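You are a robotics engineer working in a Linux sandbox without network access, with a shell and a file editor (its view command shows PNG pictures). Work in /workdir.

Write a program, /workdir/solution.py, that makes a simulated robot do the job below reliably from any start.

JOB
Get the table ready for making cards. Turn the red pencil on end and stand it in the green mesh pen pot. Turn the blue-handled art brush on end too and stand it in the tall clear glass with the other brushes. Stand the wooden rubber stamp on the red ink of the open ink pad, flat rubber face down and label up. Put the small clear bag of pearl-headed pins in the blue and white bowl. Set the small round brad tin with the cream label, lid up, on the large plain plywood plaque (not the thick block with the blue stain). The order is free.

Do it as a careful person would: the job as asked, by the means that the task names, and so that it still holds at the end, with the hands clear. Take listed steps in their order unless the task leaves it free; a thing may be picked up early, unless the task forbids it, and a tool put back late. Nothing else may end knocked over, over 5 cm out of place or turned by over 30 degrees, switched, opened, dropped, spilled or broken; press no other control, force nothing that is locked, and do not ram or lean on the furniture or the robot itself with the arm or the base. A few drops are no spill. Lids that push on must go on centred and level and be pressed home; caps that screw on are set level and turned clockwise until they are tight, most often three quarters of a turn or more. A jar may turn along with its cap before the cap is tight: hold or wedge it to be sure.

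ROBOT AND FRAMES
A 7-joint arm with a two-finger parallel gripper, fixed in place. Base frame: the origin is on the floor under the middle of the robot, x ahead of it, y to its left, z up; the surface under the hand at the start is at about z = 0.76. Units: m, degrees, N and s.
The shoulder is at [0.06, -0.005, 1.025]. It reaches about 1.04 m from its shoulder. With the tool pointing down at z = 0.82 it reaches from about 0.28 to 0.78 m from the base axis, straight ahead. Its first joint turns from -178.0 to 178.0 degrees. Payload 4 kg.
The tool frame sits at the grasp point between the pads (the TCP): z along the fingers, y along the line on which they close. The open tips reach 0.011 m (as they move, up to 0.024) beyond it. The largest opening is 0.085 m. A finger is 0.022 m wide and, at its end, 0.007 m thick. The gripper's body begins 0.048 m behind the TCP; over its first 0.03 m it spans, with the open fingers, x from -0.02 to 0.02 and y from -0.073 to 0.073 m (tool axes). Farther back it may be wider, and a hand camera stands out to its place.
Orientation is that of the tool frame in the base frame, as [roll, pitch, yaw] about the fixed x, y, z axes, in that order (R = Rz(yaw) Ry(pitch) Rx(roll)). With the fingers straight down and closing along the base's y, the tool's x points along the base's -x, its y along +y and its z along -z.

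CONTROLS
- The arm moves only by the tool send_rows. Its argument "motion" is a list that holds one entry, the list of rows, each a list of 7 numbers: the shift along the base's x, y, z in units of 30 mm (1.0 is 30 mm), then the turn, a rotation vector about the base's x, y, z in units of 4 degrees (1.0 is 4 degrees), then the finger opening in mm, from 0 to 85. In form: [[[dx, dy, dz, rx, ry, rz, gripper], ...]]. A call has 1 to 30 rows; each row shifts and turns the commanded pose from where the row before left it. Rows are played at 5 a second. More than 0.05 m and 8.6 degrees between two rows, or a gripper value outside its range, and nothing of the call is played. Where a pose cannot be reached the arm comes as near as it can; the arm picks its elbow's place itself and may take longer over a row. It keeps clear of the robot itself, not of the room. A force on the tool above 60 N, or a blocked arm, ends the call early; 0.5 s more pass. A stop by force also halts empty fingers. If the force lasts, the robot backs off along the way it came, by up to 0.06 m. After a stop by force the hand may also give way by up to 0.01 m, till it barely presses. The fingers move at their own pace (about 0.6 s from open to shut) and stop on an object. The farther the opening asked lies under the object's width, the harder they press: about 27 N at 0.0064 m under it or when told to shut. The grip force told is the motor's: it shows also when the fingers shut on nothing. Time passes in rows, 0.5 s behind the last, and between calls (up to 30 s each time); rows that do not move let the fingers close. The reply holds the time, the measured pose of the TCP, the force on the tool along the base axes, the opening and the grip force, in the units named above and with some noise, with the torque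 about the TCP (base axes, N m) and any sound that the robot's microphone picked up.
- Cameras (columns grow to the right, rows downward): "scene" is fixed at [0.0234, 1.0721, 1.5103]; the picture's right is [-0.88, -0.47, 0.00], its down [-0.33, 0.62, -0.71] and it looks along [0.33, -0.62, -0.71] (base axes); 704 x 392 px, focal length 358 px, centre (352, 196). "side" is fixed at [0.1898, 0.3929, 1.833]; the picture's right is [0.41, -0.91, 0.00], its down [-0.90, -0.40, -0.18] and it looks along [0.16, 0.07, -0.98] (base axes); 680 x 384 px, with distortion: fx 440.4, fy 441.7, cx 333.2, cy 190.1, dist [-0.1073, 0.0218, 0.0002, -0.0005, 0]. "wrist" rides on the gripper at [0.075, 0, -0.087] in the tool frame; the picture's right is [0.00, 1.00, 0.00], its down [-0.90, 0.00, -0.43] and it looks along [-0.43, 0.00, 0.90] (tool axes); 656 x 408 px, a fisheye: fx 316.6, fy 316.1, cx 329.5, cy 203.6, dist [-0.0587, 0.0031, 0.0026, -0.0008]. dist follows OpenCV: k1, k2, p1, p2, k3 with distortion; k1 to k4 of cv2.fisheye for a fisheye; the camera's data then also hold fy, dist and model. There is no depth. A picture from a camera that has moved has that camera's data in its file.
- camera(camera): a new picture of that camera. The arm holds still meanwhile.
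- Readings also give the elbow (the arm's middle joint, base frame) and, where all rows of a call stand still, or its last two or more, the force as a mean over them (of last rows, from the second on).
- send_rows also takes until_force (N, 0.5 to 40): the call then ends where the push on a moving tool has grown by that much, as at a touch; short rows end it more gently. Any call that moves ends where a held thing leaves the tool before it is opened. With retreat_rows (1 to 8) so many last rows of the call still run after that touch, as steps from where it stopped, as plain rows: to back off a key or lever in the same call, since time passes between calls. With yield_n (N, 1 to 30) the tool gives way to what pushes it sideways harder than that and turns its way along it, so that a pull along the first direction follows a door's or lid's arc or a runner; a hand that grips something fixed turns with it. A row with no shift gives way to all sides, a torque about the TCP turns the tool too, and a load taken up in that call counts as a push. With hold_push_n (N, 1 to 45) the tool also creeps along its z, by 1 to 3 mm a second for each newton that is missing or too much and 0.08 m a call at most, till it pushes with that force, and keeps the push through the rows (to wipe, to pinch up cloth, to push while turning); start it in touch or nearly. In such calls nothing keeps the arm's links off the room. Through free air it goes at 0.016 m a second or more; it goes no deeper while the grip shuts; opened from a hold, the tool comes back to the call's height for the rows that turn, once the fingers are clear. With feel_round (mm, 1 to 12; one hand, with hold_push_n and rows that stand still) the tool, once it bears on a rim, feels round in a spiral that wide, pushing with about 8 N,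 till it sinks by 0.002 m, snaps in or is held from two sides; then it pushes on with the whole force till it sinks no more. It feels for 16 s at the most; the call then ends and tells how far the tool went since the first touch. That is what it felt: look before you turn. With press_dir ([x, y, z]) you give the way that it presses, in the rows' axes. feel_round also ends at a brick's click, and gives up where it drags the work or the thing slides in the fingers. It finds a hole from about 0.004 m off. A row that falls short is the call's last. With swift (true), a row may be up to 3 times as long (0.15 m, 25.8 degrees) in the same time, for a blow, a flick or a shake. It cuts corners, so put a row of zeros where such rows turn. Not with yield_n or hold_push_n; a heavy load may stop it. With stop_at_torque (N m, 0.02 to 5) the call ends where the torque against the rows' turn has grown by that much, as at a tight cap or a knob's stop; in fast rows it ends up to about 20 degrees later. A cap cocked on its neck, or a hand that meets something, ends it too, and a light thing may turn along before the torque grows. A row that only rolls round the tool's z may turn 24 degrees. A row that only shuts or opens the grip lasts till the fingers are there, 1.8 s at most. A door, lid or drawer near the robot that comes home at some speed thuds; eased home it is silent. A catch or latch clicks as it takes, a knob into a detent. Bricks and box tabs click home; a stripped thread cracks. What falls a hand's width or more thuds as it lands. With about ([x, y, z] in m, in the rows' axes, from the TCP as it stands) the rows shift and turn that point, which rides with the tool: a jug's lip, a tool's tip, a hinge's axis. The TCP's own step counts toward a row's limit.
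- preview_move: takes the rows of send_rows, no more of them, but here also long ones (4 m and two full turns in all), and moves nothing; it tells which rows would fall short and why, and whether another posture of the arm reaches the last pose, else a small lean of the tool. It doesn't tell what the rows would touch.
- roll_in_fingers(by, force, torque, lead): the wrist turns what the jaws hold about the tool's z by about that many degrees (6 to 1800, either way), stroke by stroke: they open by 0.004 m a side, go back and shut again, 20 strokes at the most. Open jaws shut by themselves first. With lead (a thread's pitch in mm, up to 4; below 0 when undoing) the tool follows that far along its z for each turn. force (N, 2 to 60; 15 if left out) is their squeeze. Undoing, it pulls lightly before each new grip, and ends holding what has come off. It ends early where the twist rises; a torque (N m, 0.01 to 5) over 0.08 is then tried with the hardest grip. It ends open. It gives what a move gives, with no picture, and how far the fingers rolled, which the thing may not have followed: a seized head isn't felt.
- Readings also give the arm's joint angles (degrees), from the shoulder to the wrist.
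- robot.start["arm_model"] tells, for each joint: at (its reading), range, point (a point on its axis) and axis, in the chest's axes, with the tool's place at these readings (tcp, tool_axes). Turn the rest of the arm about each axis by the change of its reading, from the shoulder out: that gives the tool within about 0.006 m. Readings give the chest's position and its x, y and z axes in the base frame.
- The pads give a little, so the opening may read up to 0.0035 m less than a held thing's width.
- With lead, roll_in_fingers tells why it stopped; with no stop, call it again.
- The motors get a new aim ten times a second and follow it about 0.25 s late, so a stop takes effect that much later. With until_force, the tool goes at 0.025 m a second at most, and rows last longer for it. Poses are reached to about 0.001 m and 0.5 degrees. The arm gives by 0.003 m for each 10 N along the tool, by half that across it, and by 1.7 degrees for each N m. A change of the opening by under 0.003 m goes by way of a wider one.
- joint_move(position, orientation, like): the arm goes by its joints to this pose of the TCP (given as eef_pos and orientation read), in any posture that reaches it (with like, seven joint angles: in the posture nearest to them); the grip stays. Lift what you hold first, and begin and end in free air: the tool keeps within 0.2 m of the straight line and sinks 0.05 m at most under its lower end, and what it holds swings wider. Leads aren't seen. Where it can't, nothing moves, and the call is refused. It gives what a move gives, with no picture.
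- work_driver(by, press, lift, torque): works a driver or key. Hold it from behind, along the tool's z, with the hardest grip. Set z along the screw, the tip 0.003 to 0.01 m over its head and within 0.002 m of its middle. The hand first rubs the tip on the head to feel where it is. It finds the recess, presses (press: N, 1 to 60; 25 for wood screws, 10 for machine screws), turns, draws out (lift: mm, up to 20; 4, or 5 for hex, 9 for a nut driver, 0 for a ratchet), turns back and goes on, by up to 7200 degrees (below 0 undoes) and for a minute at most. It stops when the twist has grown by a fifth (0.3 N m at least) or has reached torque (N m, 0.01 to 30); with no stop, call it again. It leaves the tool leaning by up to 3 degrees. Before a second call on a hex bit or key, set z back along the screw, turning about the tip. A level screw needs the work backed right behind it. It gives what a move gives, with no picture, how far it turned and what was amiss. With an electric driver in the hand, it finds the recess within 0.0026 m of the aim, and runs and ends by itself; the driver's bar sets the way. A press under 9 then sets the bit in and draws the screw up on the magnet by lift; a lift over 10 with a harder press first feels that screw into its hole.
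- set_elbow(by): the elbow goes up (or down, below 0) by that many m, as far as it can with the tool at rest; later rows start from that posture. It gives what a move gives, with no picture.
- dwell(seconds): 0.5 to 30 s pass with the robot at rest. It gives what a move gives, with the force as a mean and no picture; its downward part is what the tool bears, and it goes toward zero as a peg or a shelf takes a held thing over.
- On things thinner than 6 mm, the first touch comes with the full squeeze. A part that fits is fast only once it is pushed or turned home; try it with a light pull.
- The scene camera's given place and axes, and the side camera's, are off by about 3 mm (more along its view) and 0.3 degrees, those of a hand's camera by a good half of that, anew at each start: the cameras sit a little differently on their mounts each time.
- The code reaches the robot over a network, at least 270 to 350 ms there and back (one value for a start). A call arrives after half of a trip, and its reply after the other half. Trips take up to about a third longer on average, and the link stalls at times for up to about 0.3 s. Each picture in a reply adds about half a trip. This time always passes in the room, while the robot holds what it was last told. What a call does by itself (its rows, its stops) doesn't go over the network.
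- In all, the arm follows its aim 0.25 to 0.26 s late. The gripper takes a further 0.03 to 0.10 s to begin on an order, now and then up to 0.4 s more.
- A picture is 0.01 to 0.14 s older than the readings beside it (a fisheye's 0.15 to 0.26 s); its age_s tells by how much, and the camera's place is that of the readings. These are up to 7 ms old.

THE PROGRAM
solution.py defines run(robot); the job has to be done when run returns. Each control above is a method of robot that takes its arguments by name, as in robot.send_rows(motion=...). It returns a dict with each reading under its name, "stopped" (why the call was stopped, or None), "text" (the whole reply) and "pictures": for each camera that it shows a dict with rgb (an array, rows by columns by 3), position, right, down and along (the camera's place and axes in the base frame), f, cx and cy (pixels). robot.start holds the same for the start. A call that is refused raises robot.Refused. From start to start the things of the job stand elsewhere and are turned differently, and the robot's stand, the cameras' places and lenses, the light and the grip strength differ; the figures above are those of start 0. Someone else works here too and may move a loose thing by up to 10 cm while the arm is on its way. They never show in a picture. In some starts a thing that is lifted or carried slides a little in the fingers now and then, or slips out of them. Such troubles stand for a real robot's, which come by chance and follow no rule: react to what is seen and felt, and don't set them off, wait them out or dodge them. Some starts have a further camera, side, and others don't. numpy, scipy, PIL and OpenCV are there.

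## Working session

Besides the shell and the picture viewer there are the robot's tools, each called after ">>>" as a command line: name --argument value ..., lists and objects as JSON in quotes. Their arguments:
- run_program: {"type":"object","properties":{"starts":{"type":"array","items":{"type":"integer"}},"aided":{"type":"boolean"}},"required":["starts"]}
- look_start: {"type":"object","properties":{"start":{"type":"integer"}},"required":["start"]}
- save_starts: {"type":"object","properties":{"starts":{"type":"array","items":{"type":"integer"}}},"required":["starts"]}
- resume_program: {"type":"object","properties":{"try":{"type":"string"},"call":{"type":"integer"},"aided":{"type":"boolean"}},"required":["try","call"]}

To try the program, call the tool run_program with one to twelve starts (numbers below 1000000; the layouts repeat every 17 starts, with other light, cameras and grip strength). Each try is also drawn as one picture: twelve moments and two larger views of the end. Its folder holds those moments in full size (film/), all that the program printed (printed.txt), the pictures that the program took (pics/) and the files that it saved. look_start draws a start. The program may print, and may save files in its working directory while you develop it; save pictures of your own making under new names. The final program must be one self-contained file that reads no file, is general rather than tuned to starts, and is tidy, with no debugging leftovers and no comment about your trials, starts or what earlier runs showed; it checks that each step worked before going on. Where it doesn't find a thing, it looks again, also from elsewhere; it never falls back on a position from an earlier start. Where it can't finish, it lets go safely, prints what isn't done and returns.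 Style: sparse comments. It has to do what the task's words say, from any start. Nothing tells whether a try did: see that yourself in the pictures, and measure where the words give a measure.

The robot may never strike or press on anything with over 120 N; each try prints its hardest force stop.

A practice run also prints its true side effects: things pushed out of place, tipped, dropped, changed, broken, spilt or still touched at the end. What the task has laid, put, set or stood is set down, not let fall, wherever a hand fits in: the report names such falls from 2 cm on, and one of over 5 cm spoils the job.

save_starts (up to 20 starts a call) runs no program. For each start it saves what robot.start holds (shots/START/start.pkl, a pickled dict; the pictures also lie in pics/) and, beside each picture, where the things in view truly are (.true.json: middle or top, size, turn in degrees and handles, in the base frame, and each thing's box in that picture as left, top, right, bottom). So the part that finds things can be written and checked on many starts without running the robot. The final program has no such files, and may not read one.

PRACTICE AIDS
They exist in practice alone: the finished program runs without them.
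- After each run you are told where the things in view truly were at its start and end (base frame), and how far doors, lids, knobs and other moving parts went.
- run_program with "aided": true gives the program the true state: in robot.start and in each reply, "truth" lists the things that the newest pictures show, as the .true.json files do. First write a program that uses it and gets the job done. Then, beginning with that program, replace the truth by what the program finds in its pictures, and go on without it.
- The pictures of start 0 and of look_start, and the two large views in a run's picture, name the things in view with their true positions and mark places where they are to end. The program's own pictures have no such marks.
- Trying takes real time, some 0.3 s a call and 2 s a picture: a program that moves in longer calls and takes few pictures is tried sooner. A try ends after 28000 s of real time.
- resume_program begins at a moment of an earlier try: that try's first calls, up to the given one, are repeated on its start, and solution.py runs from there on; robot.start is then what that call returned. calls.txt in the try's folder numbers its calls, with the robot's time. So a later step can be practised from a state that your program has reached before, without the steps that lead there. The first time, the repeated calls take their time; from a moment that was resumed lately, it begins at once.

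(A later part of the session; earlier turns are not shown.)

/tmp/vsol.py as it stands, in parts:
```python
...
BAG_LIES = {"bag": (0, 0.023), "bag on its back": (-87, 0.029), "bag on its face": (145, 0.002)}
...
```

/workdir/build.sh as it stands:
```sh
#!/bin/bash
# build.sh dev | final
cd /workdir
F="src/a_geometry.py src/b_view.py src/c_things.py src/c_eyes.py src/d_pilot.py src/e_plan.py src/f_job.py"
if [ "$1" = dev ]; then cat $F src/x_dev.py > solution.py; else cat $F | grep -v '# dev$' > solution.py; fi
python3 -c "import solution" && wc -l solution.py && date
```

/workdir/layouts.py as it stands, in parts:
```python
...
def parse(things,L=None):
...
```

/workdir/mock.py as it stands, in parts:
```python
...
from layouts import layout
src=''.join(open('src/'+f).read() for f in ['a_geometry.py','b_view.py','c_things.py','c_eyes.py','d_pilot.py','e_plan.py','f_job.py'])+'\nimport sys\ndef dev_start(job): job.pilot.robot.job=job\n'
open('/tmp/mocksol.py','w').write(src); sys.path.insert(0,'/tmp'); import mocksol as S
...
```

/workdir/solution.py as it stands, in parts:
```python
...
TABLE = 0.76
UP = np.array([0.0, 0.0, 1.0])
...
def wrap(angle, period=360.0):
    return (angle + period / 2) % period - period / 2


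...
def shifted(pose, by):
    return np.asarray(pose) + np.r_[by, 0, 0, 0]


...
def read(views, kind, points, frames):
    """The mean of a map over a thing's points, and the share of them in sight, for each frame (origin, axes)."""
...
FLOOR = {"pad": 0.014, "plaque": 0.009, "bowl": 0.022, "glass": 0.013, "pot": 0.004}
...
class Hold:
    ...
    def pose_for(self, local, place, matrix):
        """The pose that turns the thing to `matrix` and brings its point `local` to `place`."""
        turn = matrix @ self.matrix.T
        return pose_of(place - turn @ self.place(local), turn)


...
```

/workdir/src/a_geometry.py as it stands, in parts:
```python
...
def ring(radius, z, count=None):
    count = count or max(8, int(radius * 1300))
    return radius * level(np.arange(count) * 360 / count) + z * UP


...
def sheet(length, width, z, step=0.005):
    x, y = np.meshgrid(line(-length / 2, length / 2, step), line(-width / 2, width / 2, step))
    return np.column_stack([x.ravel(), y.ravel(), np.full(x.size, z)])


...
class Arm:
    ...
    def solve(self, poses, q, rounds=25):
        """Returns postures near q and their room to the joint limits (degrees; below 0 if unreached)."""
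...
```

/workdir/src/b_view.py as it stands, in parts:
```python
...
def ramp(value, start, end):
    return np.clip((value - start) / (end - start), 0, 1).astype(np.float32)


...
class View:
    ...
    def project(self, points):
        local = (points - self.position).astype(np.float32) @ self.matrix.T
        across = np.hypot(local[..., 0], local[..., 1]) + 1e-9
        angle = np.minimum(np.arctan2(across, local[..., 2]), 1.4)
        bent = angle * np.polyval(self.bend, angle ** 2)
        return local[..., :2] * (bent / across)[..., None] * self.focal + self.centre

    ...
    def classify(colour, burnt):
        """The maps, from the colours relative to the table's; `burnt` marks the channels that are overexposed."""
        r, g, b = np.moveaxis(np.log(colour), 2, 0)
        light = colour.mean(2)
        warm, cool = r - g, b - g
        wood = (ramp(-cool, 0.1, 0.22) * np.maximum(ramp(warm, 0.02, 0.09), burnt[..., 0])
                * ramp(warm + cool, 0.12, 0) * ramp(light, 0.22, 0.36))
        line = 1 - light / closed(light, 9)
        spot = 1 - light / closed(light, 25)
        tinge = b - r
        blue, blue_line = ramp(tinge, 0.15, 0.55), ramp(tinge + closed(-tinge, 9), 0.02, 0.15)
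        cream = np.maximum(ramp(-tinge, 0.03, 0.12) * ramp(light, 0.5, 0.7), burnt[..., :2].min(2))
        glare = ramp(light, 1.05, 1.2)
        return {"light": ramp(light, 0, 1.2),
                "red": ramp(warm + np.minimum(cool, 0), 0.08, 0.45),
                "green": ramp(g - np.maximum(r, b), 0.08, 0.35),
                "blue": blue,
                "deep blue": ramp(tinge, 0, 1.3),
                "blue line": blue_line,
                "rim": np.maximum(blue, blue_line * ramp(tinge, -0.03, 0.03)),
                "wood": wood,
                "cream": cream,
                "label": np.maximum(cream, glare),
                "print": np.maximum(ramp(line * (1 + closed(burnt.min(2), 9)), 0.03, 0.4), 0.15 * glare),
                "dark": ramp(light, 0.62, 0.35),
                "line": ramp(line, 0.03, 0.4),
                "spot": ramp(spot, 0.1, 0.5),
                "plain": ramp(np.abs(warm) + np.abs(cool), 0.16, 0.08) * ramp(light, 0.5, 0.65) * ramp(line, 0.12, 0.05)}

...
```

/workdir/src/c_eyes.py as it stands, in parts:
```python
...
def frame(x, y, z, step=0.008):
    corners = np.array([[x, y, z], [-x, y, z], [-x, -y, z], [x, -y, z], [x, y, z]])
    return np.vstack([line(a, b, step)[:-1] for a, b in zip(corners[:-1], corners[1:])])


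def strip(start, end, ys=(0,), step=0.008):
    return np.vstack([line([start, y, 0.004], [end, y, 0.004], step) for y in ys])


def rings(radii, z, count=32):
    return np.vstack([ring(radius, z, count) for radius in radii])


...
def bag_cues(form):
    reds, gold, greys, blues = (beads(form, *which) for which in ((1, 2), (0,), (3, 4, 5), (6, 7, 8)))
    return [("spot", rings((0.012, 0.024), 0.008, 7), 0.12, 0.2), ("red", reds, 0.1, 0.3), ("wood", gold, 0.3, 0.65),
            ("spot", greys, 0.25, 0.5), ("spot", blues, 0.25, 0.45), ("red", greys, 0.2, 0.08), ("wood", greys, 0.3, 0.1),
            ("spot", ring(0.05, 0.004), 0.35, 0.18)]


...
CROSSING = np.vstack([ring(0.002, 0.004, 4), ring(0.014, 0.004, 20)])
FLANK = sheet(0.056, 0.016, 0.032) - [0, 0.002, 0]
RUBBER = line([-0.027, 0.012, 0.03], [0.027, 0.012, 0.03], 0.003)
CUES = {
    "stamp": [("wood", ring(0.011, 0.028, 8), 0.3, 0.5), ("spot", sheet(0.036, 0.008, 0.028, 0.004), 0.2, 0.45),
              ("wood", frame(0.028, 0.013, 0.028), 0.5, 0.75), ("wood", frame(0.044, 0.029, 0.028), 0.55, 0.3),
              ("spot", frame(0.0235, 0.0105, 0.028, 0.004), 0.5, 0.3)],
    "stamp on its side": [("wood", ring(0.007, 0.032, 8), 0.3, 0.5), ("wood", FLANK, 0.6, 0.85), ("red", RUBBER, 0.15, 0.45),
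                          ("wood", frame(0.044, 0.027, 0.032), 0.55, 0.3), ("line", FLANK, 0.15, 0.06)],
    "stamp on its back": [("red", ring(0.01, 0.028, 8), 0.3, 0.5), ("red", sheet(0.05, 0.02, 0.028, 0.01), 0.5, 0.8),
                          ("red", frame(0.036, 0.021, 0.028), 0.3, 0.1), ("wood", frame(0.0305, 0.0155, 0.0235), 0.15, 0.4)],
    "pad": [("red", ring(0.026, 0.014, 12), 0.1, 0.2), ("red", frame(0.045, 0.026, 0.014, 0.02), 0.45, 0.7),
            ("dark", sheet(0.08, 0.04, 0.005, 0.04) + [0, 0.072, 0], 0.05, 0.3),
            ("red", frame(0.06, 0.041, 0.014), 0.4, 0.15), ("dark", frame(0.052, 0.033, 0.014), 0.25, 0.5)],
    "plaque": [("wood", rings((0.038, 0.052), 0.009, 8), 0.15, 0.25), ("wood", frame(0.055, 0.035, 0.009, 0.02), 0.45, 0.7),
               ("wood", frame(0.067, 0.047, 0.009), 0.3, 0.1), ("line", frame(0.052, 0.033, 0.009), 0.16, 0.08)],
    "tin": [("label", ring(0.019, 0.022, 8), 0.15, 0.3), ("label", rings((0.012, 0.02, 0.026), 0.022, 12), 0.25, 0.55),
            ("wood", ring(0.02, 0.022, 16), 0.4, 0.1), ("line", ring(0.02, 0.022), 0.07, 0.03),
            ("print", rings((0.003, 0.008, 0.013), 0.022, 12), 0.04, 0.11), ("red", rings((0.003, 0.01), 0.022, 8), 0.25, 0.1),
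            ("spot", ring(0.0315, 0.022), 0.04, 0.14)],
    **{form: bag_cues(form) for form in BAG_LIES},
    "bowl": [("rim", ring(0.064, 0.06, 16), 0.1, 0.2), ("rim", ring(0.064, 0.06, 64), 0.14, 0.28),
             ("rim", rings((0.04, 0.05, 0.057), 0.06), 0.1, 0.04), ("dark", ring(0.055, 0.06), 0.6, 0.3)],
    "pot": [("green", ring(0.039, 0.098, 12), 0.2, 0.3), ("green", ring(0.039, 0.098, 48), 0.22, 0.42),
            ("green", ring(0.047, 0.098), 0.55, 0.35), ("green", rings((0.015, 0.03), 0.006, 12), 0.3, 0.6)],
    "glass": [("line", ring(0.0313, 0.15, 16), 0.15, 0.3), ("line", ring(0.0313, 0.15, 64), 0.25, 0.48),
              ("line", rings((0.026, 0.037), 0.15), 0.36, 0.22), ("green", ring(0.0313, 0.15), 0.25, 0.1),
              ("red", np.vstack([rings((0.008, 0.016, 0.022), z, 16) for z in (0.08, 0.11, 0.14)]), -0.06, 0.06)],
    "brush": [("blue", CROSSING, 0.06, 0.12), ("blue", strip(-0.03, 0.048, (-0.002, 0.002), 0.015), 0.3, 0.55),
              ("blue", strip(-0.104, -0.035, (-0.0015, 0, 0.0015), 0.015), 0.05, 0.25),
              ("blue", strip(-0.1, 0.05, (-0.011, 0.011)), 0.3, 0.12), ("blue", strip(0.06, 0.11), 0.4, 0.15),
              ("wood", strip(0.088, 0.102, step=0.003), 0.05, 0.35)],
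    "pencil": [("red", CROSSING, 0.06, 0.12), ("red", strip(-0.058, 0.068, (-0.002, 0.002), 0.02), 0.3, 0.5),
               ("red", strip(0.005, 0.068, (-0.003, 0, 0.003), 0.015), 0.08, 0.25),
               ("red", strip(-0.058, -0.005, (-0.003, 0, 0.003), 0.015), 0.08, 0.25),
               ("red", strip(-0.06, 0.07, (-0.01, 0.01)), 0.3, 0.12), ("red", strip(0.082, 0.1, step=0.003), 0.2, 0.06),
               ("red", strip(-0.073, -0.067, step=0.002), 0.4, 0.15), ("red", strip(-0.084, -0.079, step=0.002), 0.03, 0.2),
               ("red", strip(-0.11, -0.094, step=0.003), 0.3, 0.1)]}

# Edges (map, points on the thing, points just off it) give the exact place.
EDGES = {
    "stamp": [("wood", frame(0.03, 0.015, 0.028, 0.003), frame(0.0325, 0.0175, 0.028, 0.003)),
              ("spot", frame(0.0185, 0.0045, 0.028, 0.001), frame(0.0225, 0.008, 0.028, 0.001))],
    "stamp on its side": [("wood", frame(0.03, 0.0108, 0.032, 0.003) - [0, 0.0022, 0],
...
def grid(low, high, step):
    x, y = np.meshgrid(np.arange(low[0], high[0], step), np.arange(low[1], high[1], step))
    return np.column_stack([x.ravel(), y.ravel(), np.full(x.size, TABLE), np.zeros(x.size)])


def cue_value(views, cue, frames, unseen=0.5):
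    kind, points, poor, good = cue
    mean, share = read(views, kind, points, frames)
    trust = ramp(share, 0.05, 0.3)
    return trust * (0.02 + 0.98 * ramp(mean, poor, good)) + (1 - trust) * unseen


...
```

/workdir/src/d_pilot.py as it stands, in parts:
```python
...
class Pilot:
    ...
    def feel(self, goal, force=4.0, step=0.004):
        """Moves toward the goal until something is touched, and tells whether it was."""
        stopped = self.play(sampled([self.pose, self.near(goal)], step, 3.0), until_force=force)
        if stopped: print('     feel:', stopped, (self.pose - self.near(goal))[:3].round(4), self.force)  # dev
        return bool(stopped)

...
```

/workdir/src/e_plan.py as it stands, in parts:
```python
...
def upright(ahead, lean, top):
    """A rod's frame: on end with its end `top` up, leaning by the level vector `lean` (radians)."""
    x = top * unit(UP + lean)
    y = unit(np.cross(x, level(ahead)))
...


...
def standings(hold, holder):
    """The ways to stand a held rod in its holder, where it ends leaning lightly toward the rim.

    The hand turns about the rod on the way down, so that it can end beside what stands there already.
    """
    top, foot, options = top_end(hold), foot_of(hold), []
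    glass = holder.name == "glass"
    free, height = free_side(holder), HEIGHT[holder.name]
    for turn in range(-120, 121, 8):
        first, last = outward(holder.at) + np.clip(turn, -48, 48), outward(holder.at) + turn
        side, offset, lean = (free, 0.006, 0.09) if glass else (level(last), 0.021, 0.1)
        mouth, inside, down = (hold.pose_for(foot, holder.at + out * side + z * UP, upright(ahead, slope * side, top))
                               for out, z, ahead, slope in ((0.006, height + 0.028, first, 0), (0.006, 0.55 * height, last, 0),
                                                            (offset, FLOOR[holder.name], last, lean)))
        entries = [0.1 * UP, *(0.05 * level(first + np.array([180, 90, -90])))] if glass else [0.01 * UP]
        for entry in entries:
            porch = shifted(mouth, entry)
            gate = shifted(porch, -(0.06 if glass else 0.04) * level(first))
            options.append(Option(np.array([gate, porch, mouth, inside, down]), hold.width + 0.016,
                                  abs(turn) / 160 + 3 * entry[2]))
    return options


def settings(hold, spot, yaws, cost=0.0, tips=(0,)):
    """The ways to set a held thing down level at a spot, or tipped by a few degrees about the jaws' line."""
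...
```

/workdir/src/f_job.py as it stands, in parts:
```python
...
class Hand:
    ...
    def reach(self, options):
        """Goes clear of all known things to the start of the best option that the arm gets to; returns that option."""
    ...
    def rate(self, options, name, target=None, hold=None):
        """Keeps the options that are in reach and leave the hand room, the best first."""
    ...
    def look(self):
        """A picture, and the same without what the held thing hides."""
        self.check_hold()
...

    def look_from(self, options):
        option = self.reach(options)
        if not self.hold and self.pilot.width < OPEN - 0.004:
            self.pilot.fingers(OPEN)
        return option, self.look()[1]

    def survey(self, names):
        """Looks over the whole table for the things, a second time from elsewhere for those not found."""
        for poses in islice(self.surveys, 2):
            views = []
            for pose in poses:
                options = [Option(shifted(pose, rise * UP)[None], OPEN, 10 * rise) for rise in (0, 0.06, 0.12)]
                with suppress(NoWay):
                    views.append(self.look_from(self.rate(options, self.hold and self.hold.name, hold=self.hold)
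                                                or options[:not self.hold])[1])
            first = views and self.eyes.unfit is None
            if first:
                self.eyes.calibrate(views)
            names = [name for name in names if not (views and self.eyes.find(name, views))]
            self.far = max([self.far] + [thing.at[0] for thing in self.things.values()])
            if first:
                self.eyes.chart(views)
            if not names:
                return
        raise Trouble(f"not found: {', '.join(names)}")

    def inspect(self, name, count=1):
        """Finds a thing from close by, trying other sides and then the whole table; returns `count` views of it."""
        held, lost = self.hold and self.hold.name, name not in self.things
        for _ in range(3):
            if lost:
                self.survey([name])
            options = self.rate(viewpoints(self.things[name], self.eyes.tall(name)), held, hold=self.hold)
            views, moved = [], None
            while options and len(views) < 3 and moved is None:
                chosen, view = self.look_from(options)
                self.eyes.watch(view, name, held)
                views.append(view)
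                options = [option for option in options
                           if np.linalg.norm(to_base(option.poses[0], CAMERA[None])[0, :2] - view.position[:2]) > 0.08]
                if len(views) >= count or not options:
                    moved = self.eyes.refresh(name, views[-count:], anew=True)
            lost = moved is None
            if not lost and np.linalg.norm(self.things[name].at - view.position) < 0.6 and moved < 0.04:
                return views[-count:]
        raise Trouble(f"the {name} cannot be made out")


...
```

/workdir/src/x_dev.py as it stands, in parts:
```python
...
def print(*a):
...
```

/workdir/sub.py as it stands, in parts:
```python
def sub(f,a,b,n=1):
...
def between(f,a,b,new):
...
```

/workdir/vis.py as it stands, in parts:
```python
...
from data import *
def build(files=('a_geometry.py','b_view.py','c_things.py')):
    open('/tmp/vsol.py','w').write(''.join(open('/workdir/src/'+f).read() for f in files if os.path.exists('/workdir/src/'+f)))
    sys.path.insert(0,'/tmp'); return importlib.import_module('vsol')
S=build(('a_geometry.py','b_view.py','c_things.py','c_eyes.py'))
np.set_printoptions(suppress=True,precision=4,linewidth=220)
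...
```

```bash
cd /workdir; cp -r src src_bak5; ./build.sh final; awk 'length>120 {print NR": "length": "$0}' solution.py; python3 - <<'E'
import ast,re,collections
s=open('solution.py').read()
t=ast.parse(s)
names=collections.Counter(re.findall(r'[A-Za-z_]\w*',s))
for n in ast.walk(t):
    if isinstance(n,(ast.FunctionDef,ast.ClassDef)) and names[n.name]<2: print('unused def',n.name)
    if isinstance(n,(ast.Import,ast.ImportFrom)):
        for a in n.names:
            if names[(a.asname or a.name)]<2: print('unused import',a.name)
for n in t.body:
    if isinstance(n,ast.Assign):
        for x in n.targets:
            if isinstance(x,ast.Name) and names[x.id]<2: print('unused const',x.id)
for f in ast.walk(t):
    if isinstance(f,ast.FunctionDef):
        st=set();ld=set()
        for n in ast.walk(f):
            if isinstance(n,ast.Name): (st if isinstance(n.ctx,ast.Store) else ld).add(n.id)
            if isinstance(n,ast.arg): st.add(n.arg)
        u=[x for x in st-ld if x not in('_','self','cls')]
        if u: print(f.name,u)
for k in ["light","red","green","blue","deep blue","blue line","rim","wood","cream","label","print","dark","line","spot","plain"]:
    print(k, s.count('"%s"'%k), end='; ')
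E
```

```text
1701 solution.py
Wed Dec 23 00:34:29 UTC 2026
181: 123:             step = pull + (jac @ np.linalg.solve(np.swapaxes(jac, 1, 2) @ jac + 3e-4 * np.eye(6), left[..., None]))[..., 0]
476: 121:                 "plain": ramp(np.abs(warm) + np.abs(cool), 0.16, 0.08) * ramp(light, 0.5, 0.65) * ramp(line, 0.12, 0.05)}
482: 122:         inside = (np.abs(self.project(places) - self.centre) < self.centre + 0.08 * self.focal / distance[:, None]).all(1)
649: 122:             ("spot", greys, 0.25, 0.5), ("spot", blues, 0.25, 0.45), ("red", greys, 0.2, 0.08), ("wood", greys, 0.3, 0.1),
673: 125:     "stamp on its side": [("wood", ring(0.007, 0.032, 8), 0.3, 0.5), ("wood", FLANK, 0.6, 0.85), ("red", RUBBER, 0.15, 0.45),
676: 125:                           ("red", frame(0.036, 0.021, 0.028), 0.3, 0.1), ("wood", frame(0.0305, 0.0155, 0.0235), 0.15, 0.4)],
680: 124:     "plaque": [("wood", rings((0.038, 0.052), 0.009, 8), 0.15, 0.25), ("wood", frame(0.055, 0.035, 0.009, 0.02), 0.45, 0.7),
684: 127:             ("print", rings((0.003, 0.008, 0.013), 0.022, 12), 0.04, 0.11), ("red", rings((0.003, 0.01), 0.022, 8), 0.25, 0.1),
702: 124:                ("red", strip(-0.073, -0.067, step=0.002), 0.4, 0.15), ("red", strip(-0.084, -0.079, step=0.002), 0.03, 0.2),
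710: 123:                            frame(0.0325, 0.0133, 0.032, 0.003) - [0, 0.0022, 0]), ("red", RUBBER, RUBBER - [0, 0.005, 0])],
716: 134:     "tin": [("light", ring(0.0267, 0.022, 64), ring(0.0295, 0.022, 64)), ("cream", ring(0.0267, 0.022, 64), ring(0.0295, 0.022, 64))],
722: 124:     "brush": [("blue", strip(-0.105, 0.05, (-0.002, 0, 0.002), 0.004), strip(-0.105, 0.05, (-0.006, -0.004, 0.004, 0.006))),
725: 122:     "pencil": [("red", strip(-0.06, 0.07, (-0.003, 0, 0.003), 0.004), strip(-0.06, 0.07, (-0.007, -0.005, 0.005, 0.007))),
763: 122:     """The thing at the spot near `start` where its edges lie best on the pictures; less is asked where it is expected."""
832: 126:     feet, crossings = ([p for p in grid((-r, -r), (r + 0.001, r + 0.001), step)[:, :3] - TABLE * UP if np.linalg.norm(p) <= r]
1011: 122:         return self.things[name].form == name and (offsets < ((0.05, 0.031) if name == "stamp" else (0.064, 0.048))).all()
1071: 121:         touched = self.feel(shifted(goal, 0.005 * UP), force + 1) or self.feel(shifted(goal, -0.014 * UP), force, 0.0012)
1225: 127:                                for out, z, ahead, slope in ((0.006, height + 0.028, first, 0), (0.006, 0.55 * height, last, 0),
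1295: 124:         wholes = [route + [np.r_[p[:3], route[-1][3] + wrap(p[3] - route[-1][3]), p[4:]] for p in then] for route in routes]
1606: 125:                     ways = self.rate(settings(hold, moved.at, [moved.yaw], cost + first.cost + second.cost), name, hold=hold)
unused def run
unused def __post_init__
inspect ['chosen']
light 4; red 31; green 7; blue 9; deep blue 2; blue line 2; rim 5; wood 22; cream 2; label 3; print 2; dark 5; line 9; spot 11; plain 2; 
```

```bash
cd /workdir; python3 - <<'E'
from sub import *
sub('a_geometry.py','''            step = pull + (jac @ np.linalg.solve(np.swapaxes(jac, 1, 2) @ jac + 3e-4 * np.eye(6), left[..., None]))[..., 0]
''','''            damped = np.swapaxes(jac, 1, 2) @ jac + 3e-4 * np.eye(6)
            step = pull + (jac @ np.linalg.solve(damped, left[..., None]))[..., 0]
''')
sub('b_view.py','''        glare = ramp(light, 1.05, 1.2)
''','''        glare = ramp(light, 1.05, 1.2)
        grey = ramp(np.abs(warm) + np.abs(cool), 0.16, 0.08)
''')
sub('b_view.py','''"plain": ramp(np.abs(warm) + np.abs(cool), 0.16, 0.08) * ramp''','''"plain": grey * ramp''')
sub('b_view.py','''        inside = (np.abs(self.project(places) - self.centre) < self.centre + 0.08 * self.focal / distance[:, None]).all(1)
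''','''        margin = 0.08 * self.focal / distance[:, None]
        inside = (np.abs(self.project(places) - self.centre) < self.centre + margin).all(1)
''')
sub('c_eyes.py','''    return [("spot", rings((0.012, 0.024), 0.008, 7), 0.12, 0.2), ("red", reds, 0.1, 0.3), ("wood", gold, 0.3, 0.65),
            ("spot", greys, 0.25, 0.5), ("spot", blues, 0.25, 0.45), ("red", greys, 0.2, 0.08), ("wood", greys, 0.3, 0.1),
            ("spot", ring(0.05, 0.004), 0.35, 0.18)]
''','''    return [("spot", rings((0.012, 0.024), 0.008, 7), 0.12, 0.2), ("red", reds, 0.1, 0.3), ("wood", gold, 0.3, 0.65),
            ("spot", greys, 0.25, 0.5), ("spot", blues, 0.25, 0.45), ("red", greys, 0.2, 0.08),
            ("wood", greys, 0.3, 0.1), ("spot", ring(0.05, 0.004), 0.35, 0.18)]
''')
between('c_eyes.py','CUES = {','# Edges (map','''CUES = {
    "stamp": [("wood", ring(0.011, 0.028, 8), 0.3, 0.5),
              ("spot", sheet(0.036, 0.008, 0.028, 0.004), 0.2, 0.45),
              ("wood", frame(0.028, 0.013, 0.028), 0.5, 0.75),
              ("wood", frame(0.044, 0.029, 0.028), 0.55, 0.3),
              ("spot", frame(0.0235, 0.0105, 0.028, 0.004), 0.5, 0.3)],
    "stamp on its side": [("wood", ring(0.007, 0.032, 8), 0.3, 0.5),
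                          ("wood", FLANK, 0.6, 0.85),
                          ("red", RUBBER, 0.15, 0.45),
                          ("wood", frame(0.044, 0.027, 0.032), 0.55, 0.3),
                          ("line", FLANK, 0.15, 0.06)],
    "stamp on its back": [("red", ring(0.01, 0.028, 8), 0.3, 0.5),
                          ("red", sheet(0.05, 0.02, 0.028, 0.01), 0.5, 0.8),
                          ("red", frame(0.036, 0.021, 0.028), 0.3, 0.1),
                          ("wood", frame(0.0305, 0.0155, 0.0235), 0.15, 0.4)],
    "pad": [("red", ring(0.026, 0.014, 12), 0.1, 0.2),
            ("red", frame(0.045, 0.026, 0.014, 0.02), 0.45, 0.7),
            ("dark", sheet(0.08, 0.04, 0.005, 0.04) + [0, 0.072, 0], 0.05, 0.3),
            ("red", frame(0.06, 0.041, 0.014), 0.4, 0.15),
            ("dark", frame(0.052, 0.033, 0.014), 0.25, 0.5)],
    "plaque": [("wood", rings((0.038, 0.052), 0.009, 8), 0.15, 0.25),
               ("wood", frame(0.055, 0.035, 0.009, 0.02), 0.45, 0.7),
               ("wood", frame(0.067, 0.047, 0.009), 0.3, 0.1),
               ("line", frame(0.052, 0.033, 0.009), 0.16, 0.08)],
    "tin": [("label", ring(0.019, 0.022, 8), 0.15, 0.3),
            ("label", rings((0.012, 0.02, 0.026), 0.022, 12), 0.25, 0.55),
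            ("wood", ring(0.02, 0.022, 16), 0.4, 0.1),
            ("line", ring(0.02, 0.022), 0.07, 0.03),
            ("print", rings((0.003, 0.008, 0.013), 0.022, 12), 0.04, 0.11),
            ("red", rings((0.003, 0.01), 0.022, 8), 0.25, 0.1),
            ("spot", ring(0.0315, 0.022), 0.04, 0.14)],
    **{form: bag_cues(form) for form in BAG_LIES},
    "bowl": [("rim", ring(0.064, 0.06, 16), 0.1, 0.2),
             ("rim", ring(0.064, 0.06, 64), 0.14, 0.28),
             ("rim", rings((0.04, 0.05, 0.057), 0.06), 0.1, 0.04),
             ("dark", ring(0.055, 0.06), 0.6, 0.3)],
    "pot": [("green", ring(0.039, 0.098, 12), 0.2, 0.3),
            ("green", ring(0.039, 0.098, 48), 0.22, 0.42),
            ("green", ring(0.047, 0.098), 0.55, 0.35),
            ("green", rings((0.015, 0.03), 0.006, 12), 0.3, 0.6)],
    "glass": [("line", ring(0.0313, 0.15, 16), 0.15, 0.3),
              ("line", ring(0.0313, 0.15, 64), 0.25, 0.48),
              ("line", rings((0.026, 0.037), 0.15), 0.36, 0.22),
              ("green", ring(0.0313, 0.15), 0.25, 0.1),
              ("red", np.vstack([rings((0.008, 0.016, 0.022), z, 16) for z in (0.08, 0.11, 0.14)]), -0.06, 0.06)],
    "brush": [("blue", CROSSING, 0.06, 0.12),
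              ("blue", strip(-0.03, 0.048, (-0.002, 0.002), 0.015), 0.3, 0.55),
              ("blue", strip(-0.104, -0.035, (-0.0015, 0, 0.0015), 0.015), 0.05, 0.25),
              ("blue", strip(-0.1, 0.05, (-0.011, 0.011)), 0.3, 0.12),
              ("blue", strip(0.06, 0.11), 0.4, 0.15),
              ("wood", strip(0.088, 0.102, step=0.003), 0.05, 0.35)],
    "pencil": [("red", CROSSING, 0.06, 0.12),
               ("red", strip(-0.058, 0.068, (-0.002, 0.002), 0.02), 0.3, 0.5),
               ("red", strip(0.005, 0.068, (-0.003, 0, 0.003), 0.015), 0.08, 0.25),
               ("red", strip(-0.058, -0.005, (-0.003, 0, 0.003), 0.015), 0.08, 0.25),
               ("red", strip(-0.06, 0.07, (-0.01, 0.01)), 0.3, 0.12),
               ("red", strip(0.082, 0.1, step=0.003), 0.2, 0.06),
               ("red", strip(-0.073, -0.067, step=0.002), 0.4, 0.15),
               ("red", strip(-0.084, -0.079, step=0.002), 0.03, 0.2),
               ("red", strip(-0.11, -0.094, step=0.003), 0.3, 0.1)]}

''')
E
cat sub.py; sed -n '/^CUES = {/,/^SHARP/p' src/c_eyes.py | tail -36
```

```text
def sub(f,a,b,n=1):
    s=open('/workdir/src/'+f).read(); assert s.count(a)>=1,(f,a); assert n==0 or s.count(a)==n,(f,a,s.count(a)); open('/workdir/src/'+f,'w').write(s.replace(a,b))
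def between(f,a,b,new):
    s=open('/workdir/src/'+f).read(); i=s.index(a); j=s.index(b,i); open('/workdir/src/'+f,'w').write(s[:i]+new+s[j:])
              ("blue", strip(0.06, 0.11), 0.4, 0.15),
              ("wood", strip(0.088, 0.102, step=0.003), 0.05, 0.35)],
    "pencil": [("red", CROSSING, 0.06, 0.12),
               ("red", strip(-0.058, 0.068, (-0.002, 0.002), 0.02), 0.3, 0.5),
               ("red", strip(0.005, 0.068, (-0.003, 0, 0.003), 0.015), 0.08, 0.25),
               ("red", strip(-0.058, -0.005, (-0.003, 0, 0.003), 0.015), 0.08, 0.25),
               ("red", strip(-0.06, 0.07, (-0.01, 0.01)), 0.3, 0.12),
               ("red", strip(0.082, 0.1, step=0.003), 0.2, 0.06),
               ("red", strip(-0.073, -0.067, step=0.002), 0.4, 0.15),
               ("red", strip(-0.084, -0.079, step=0.002), 0.03, 0.2),
               ("red", strip(-0.11, -0.094, step=0.003), 0.3, 0.1)]}

# Edges (map, points on the thing, points just off it) give the exact place.
EDGES = {
    "stamp": [("wood", frame(0.03, 0.015, 0.028, 0.003), frame(0.0325, 0.0175, 0.028, 0.003)),
              ("spot", frame(0.0185, 0.0045, 0.028, 0.001), frame(0.0225, 0.008, 0.028, 0.001))],
    "stamp on its side": [("wood", frame(0.03, 0.0108, 0.032, 0.003) - [0, 0.0022, 0],
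                           frame(0.0325, 0.0133, 0.032, 0.003) - [0, 0.0022, 0]), ("red", RUBBER, RUBBER - [0, 0.005, 0])],
    "stamp on its back": [("red", frame(0.0278, 0.0128, 0.028, 0.003), frame(0.0305, 0.0155, 0.028, 0.003)),
                          ("wood", frame(0.0305, 0.0155, 0.0235, 0.003), frame(0.034, 0.019, 0.0235, 0.003))],
    "pad": [("red", frame(0.05, 0.031, 0.014, 0.004), frame(0.0535, 0.0345, 0.014, 0.004)),
            ("dark", frame(0.0515, 0.0325, 0.014, 0.004), frame(0.0555, 0.0365, 0.014, 0.004))],
    "plaque": [("wood", frame(0.0588, 0.0388, 0.009, 0.004), frame(0.0615, 0.0415, 0.009, 0.004))],
    "tin": [("light", ring(0.0267, 0.022, 64), ring(0.0295, 0.022, 64)), ("cream", ring(0.0267, 0.022, 64), ring(0.0295, 0.022, 64))],
    **{form: bag_edges(form) for form in BAG_LIES},
    "bowl": [("blue line", ring(0.064, 0.06, 96), ring(0.061, 0.06, 96))],
    "pot": [("green", ring(0.039, 0.096, 64), ring(0.0425, 0.096, 64)),
            ("line", ring(0.039, 0.096, 64), rings((0.035, 0.043), 0.096))],
    "glass": [("line", ring(0.0313, 0.15, 96), rings((0.0283, 0.0343), 0.15, 48))],
    "brush": [("blue", strip(-0.105, 0.05, (-0.002, 0, 0.002), 0.004), strip(-0.105, 0.05, (-0.006, -0.004, 0.004, 0.006))),
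              ("blue", strip(0.047, 0.052, step=0.001), strip(0.054, 0.059, step=0.001)),
              ("wood", strip(0.085, 0.09, step=0.001), strip(0.078, 0.083, step=0.001))],
    "pencil": [("red", strip(-0.06, 0.07, (-0.003, 0, 0.003), 0.004), strip(-0.06, 0.07, (-0.007, -0.005, 0.005, 0.007))),
               ("red", strip(-0.061, -0.056, step=0.001), strip(-0.069, -0.064, step=0.001)),
               ("red", strip(0.066, 0.071, step=0.001), strip(0.074, 0.079, step=0.001))]}
SHARP = {"stamp": 0.7, "stamp on its side": 1.1, "stamp on its back": 1.0, "pad": 0.6, "plaque": 0.3, "tin": 0.35,
```

```bash
cd /workdir; python3 - <<'E'
from sub import *
sub('c_eyes.py','''frame(0.0325, 0.0133, 0.032, 0.003) - [0, 0.0022, 0]), ("red", RUBBER, RUBBER - [0, 0.005, 0])],''','''frame(0.0325, 0.0133, 0.032, 0.003) - [0, 0.0022, 0]),
                          ("red", RUBBER, RUBBER - [0, 0.005, 0])],''')
sub('c_eyes.py','''    "tin": [("light", ring(0.0267, 0.022, 64), ring(0.0295, 0.022, 64)), ("cream", ring(0.0267, 0.022, 64), ring(0.0295, 0.022, 64))],''',
'''    "tin": [(kind, ring(0.0267, 0.022, 64), ring(0.0295, 0.022, 64)) for kind in ("light", "cream")],''')
sub('c_eyes.py','''strip(-0.105, 0.05, (-0.002, 0, 0.002), 0.004), strip(-0.105, 0.05, (-0.006, -0.004, 0.004, 0.006))),''','''strip(-0.105, 0.05, (-0.002, 0, 0.002), 0.004),
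               strip(-0.105, 0.05, (-0.006, -0.004, 0.004, 0.006))),''')
sub('c_eyes.py','''strip(-0.06, 0.07, (-0.003, 0, 0.003), 0.004), strip(-0.06, 0.07, (-0.007, -0.005, 0.005, 0.007))),''','''strip(-0.06, 0.07, (-0.003, 0, 0.003), 0.004),
                strip(-0.06, 0.07, (-0.007, -0.005, 0.005, 0.007))),''')
sub('c_eyes.py','''"""The thing at the spot near `start` where its edges lie best on the pictures; less is asked where it is expected."""''','''"""The thing near `start`, where its edges lie best on the pictures; less is asked where it is expected."""''')
sub('c_eyes.py','''    feet, crossings = ([p for p in grid((-r, -r), (r + 0.001, r + 0.001), step)[:, :3] - TABLE * UP if np.linalg.norm(p) <= r]
                       for r, step in ((inner, 0.006), (mouth, 0.003)))
    feet, crossings = np.swapaxes(list(product(feet, crossings)), 0, 1)
''','''    feet, crossings = np.swapaxes(list(product(disc(inner, 0.006), disc(mouth, 0.003))), 0, 1)
''')
sub('c_eyes.py','''def cue_value(''','''def disc(radius, step):
    points = grid((-radius, -radius), (radius + 0.001, radius + 0.001), step)[:, :3] - TABLE * UP
    return points[np.linalg.norm(points, axis=1) <= radius]


def cue_value(''')
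sub('c_eyes.py','''        return self.things[name].form == name and (offsets < ((0.05, 0.031) if name == "stamp" else (0.064, 0.048))).all()''','''        limits = (0.05, 0.031) if name == "stamp" else (0.064, 0.048)
        return self.things[name].form == name and (offsets < limits).all()''')
sub('d_pilot.py','''        touched = self.feel(shifted(goal, 0.005 * UP), force + 1) or self.feel(shifted(goal, -0.014 * UP), force, 0.0012)
''','''        touched = (self.feel(shifted(goal, 0.005 * UP), force + 1)
                   or self.feel(shifted(goal, -0.014 * UP), force, 0.0012))
''')
sub('e_plan.py','''        mouth, inside, down = (hold.pose_for(foot, holder.at + out * side + z * UP, upright(ahead, slope * side, top))
                               for out, z, ahead, slope in ((0.006, height + 0.028, first, 0), (0.006, 0.55 * height, last, 0),
                                                            (offset, FLOOR[holder.name], last, lean)))
''','''        stages = ((0.006, height + 0.028, first, 0), (0.006, 0.55 * height, last, 0),
                  (offset, FLOOR[holder.name], last, lean))
        mouth, inside, down = (hold.pose_for(foot, holder.at + out * side + z * UP, upright(ahead, slope * side, top))
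                               for out, z, ahead, slope in stages)
''')
sub('f_job.py','''        wholes = [route + [np.r_[p[:3], route[-1][3] + wrap(p[3] - route[-1][3]), p[4:]] for p in then] for route in routes]
''','''        wholes = [route + [np.r_[p[:3], route[-1][3] + wrap(p[3] - route[-1][3]), p[4:]] for p in then]
                  for route in routes]
''')
sub('f_job.py','''                    ways = self.rate(settings(hold, moved.at, [moved.yaw], cost + first.cost + second.cost), name, hold=hold)
''','''                    ways = settings(hold, moved.at, [moved.yaw], cost + first.cost + second.cost)
                    ways = self.rate(ways, name, hold=hold)
''')
sub('f_job.py','''        return option, self.look()[1]
''','''        return self.look()[1]
''')
sub('f_job.py','''        option = self.reach(options)
        if not self.hold and self.pilot.width''','''        self.reach(options)
        if not self.hold and self.pilot.width''')
sub('f_job.py','''                                                or options[:not self.hold])[1])''','''                                                or options[:not self.hold]))''')
sub('f_job.py','''chosen, view = self.look_from(options)''','''view = self.look_from(options)''')
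E
grep -n "look_from" src/*.py mock.py; ./build.sh final; awk 'length>120 {print NR": "length": "$0}' solution.py; export OMP_NUM_THREADS=1 OPENBLAS_NUM_THREADS=1; ./build.sh dev; timeout 550 python3 mock.py 0 2 2>&1 | tail -20
```

```text
src/f_job.py:123:    def look_from(self, options):
src/f_job.py:136:                    views.append(self.look_from(self.rate(options, self.hold and self.hold.name, hold=self.hold)
src/f_job.py:158:                view = self.look_from(options)
1740 solution.py
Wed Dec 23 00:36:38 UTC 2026
1787 solution.py
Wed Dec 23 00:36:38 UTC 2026
1 t=296 calls=129 pics=62 jumps=0 cpu=22 placed=5 ['brush'] ['st1.53', 'ti0.0', 'ba2.36', 'br0.51', 'pe2.33'] [] []
0 t=296 calls=129 pics=62 jumps=0 cpu=23 placed=5 ['brush'] ['st1.29', 'ti0.16', 'ba3.54', 'br3.27', 'pe1.01'] [] []
```

```bash
cd /workdir; ./build.sh final; cp solution.py /tmp/final_019.py; grep -n "dev\|DBG" solution.py
```

```text
1740 solution.py
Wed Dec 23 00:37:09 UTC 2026
```

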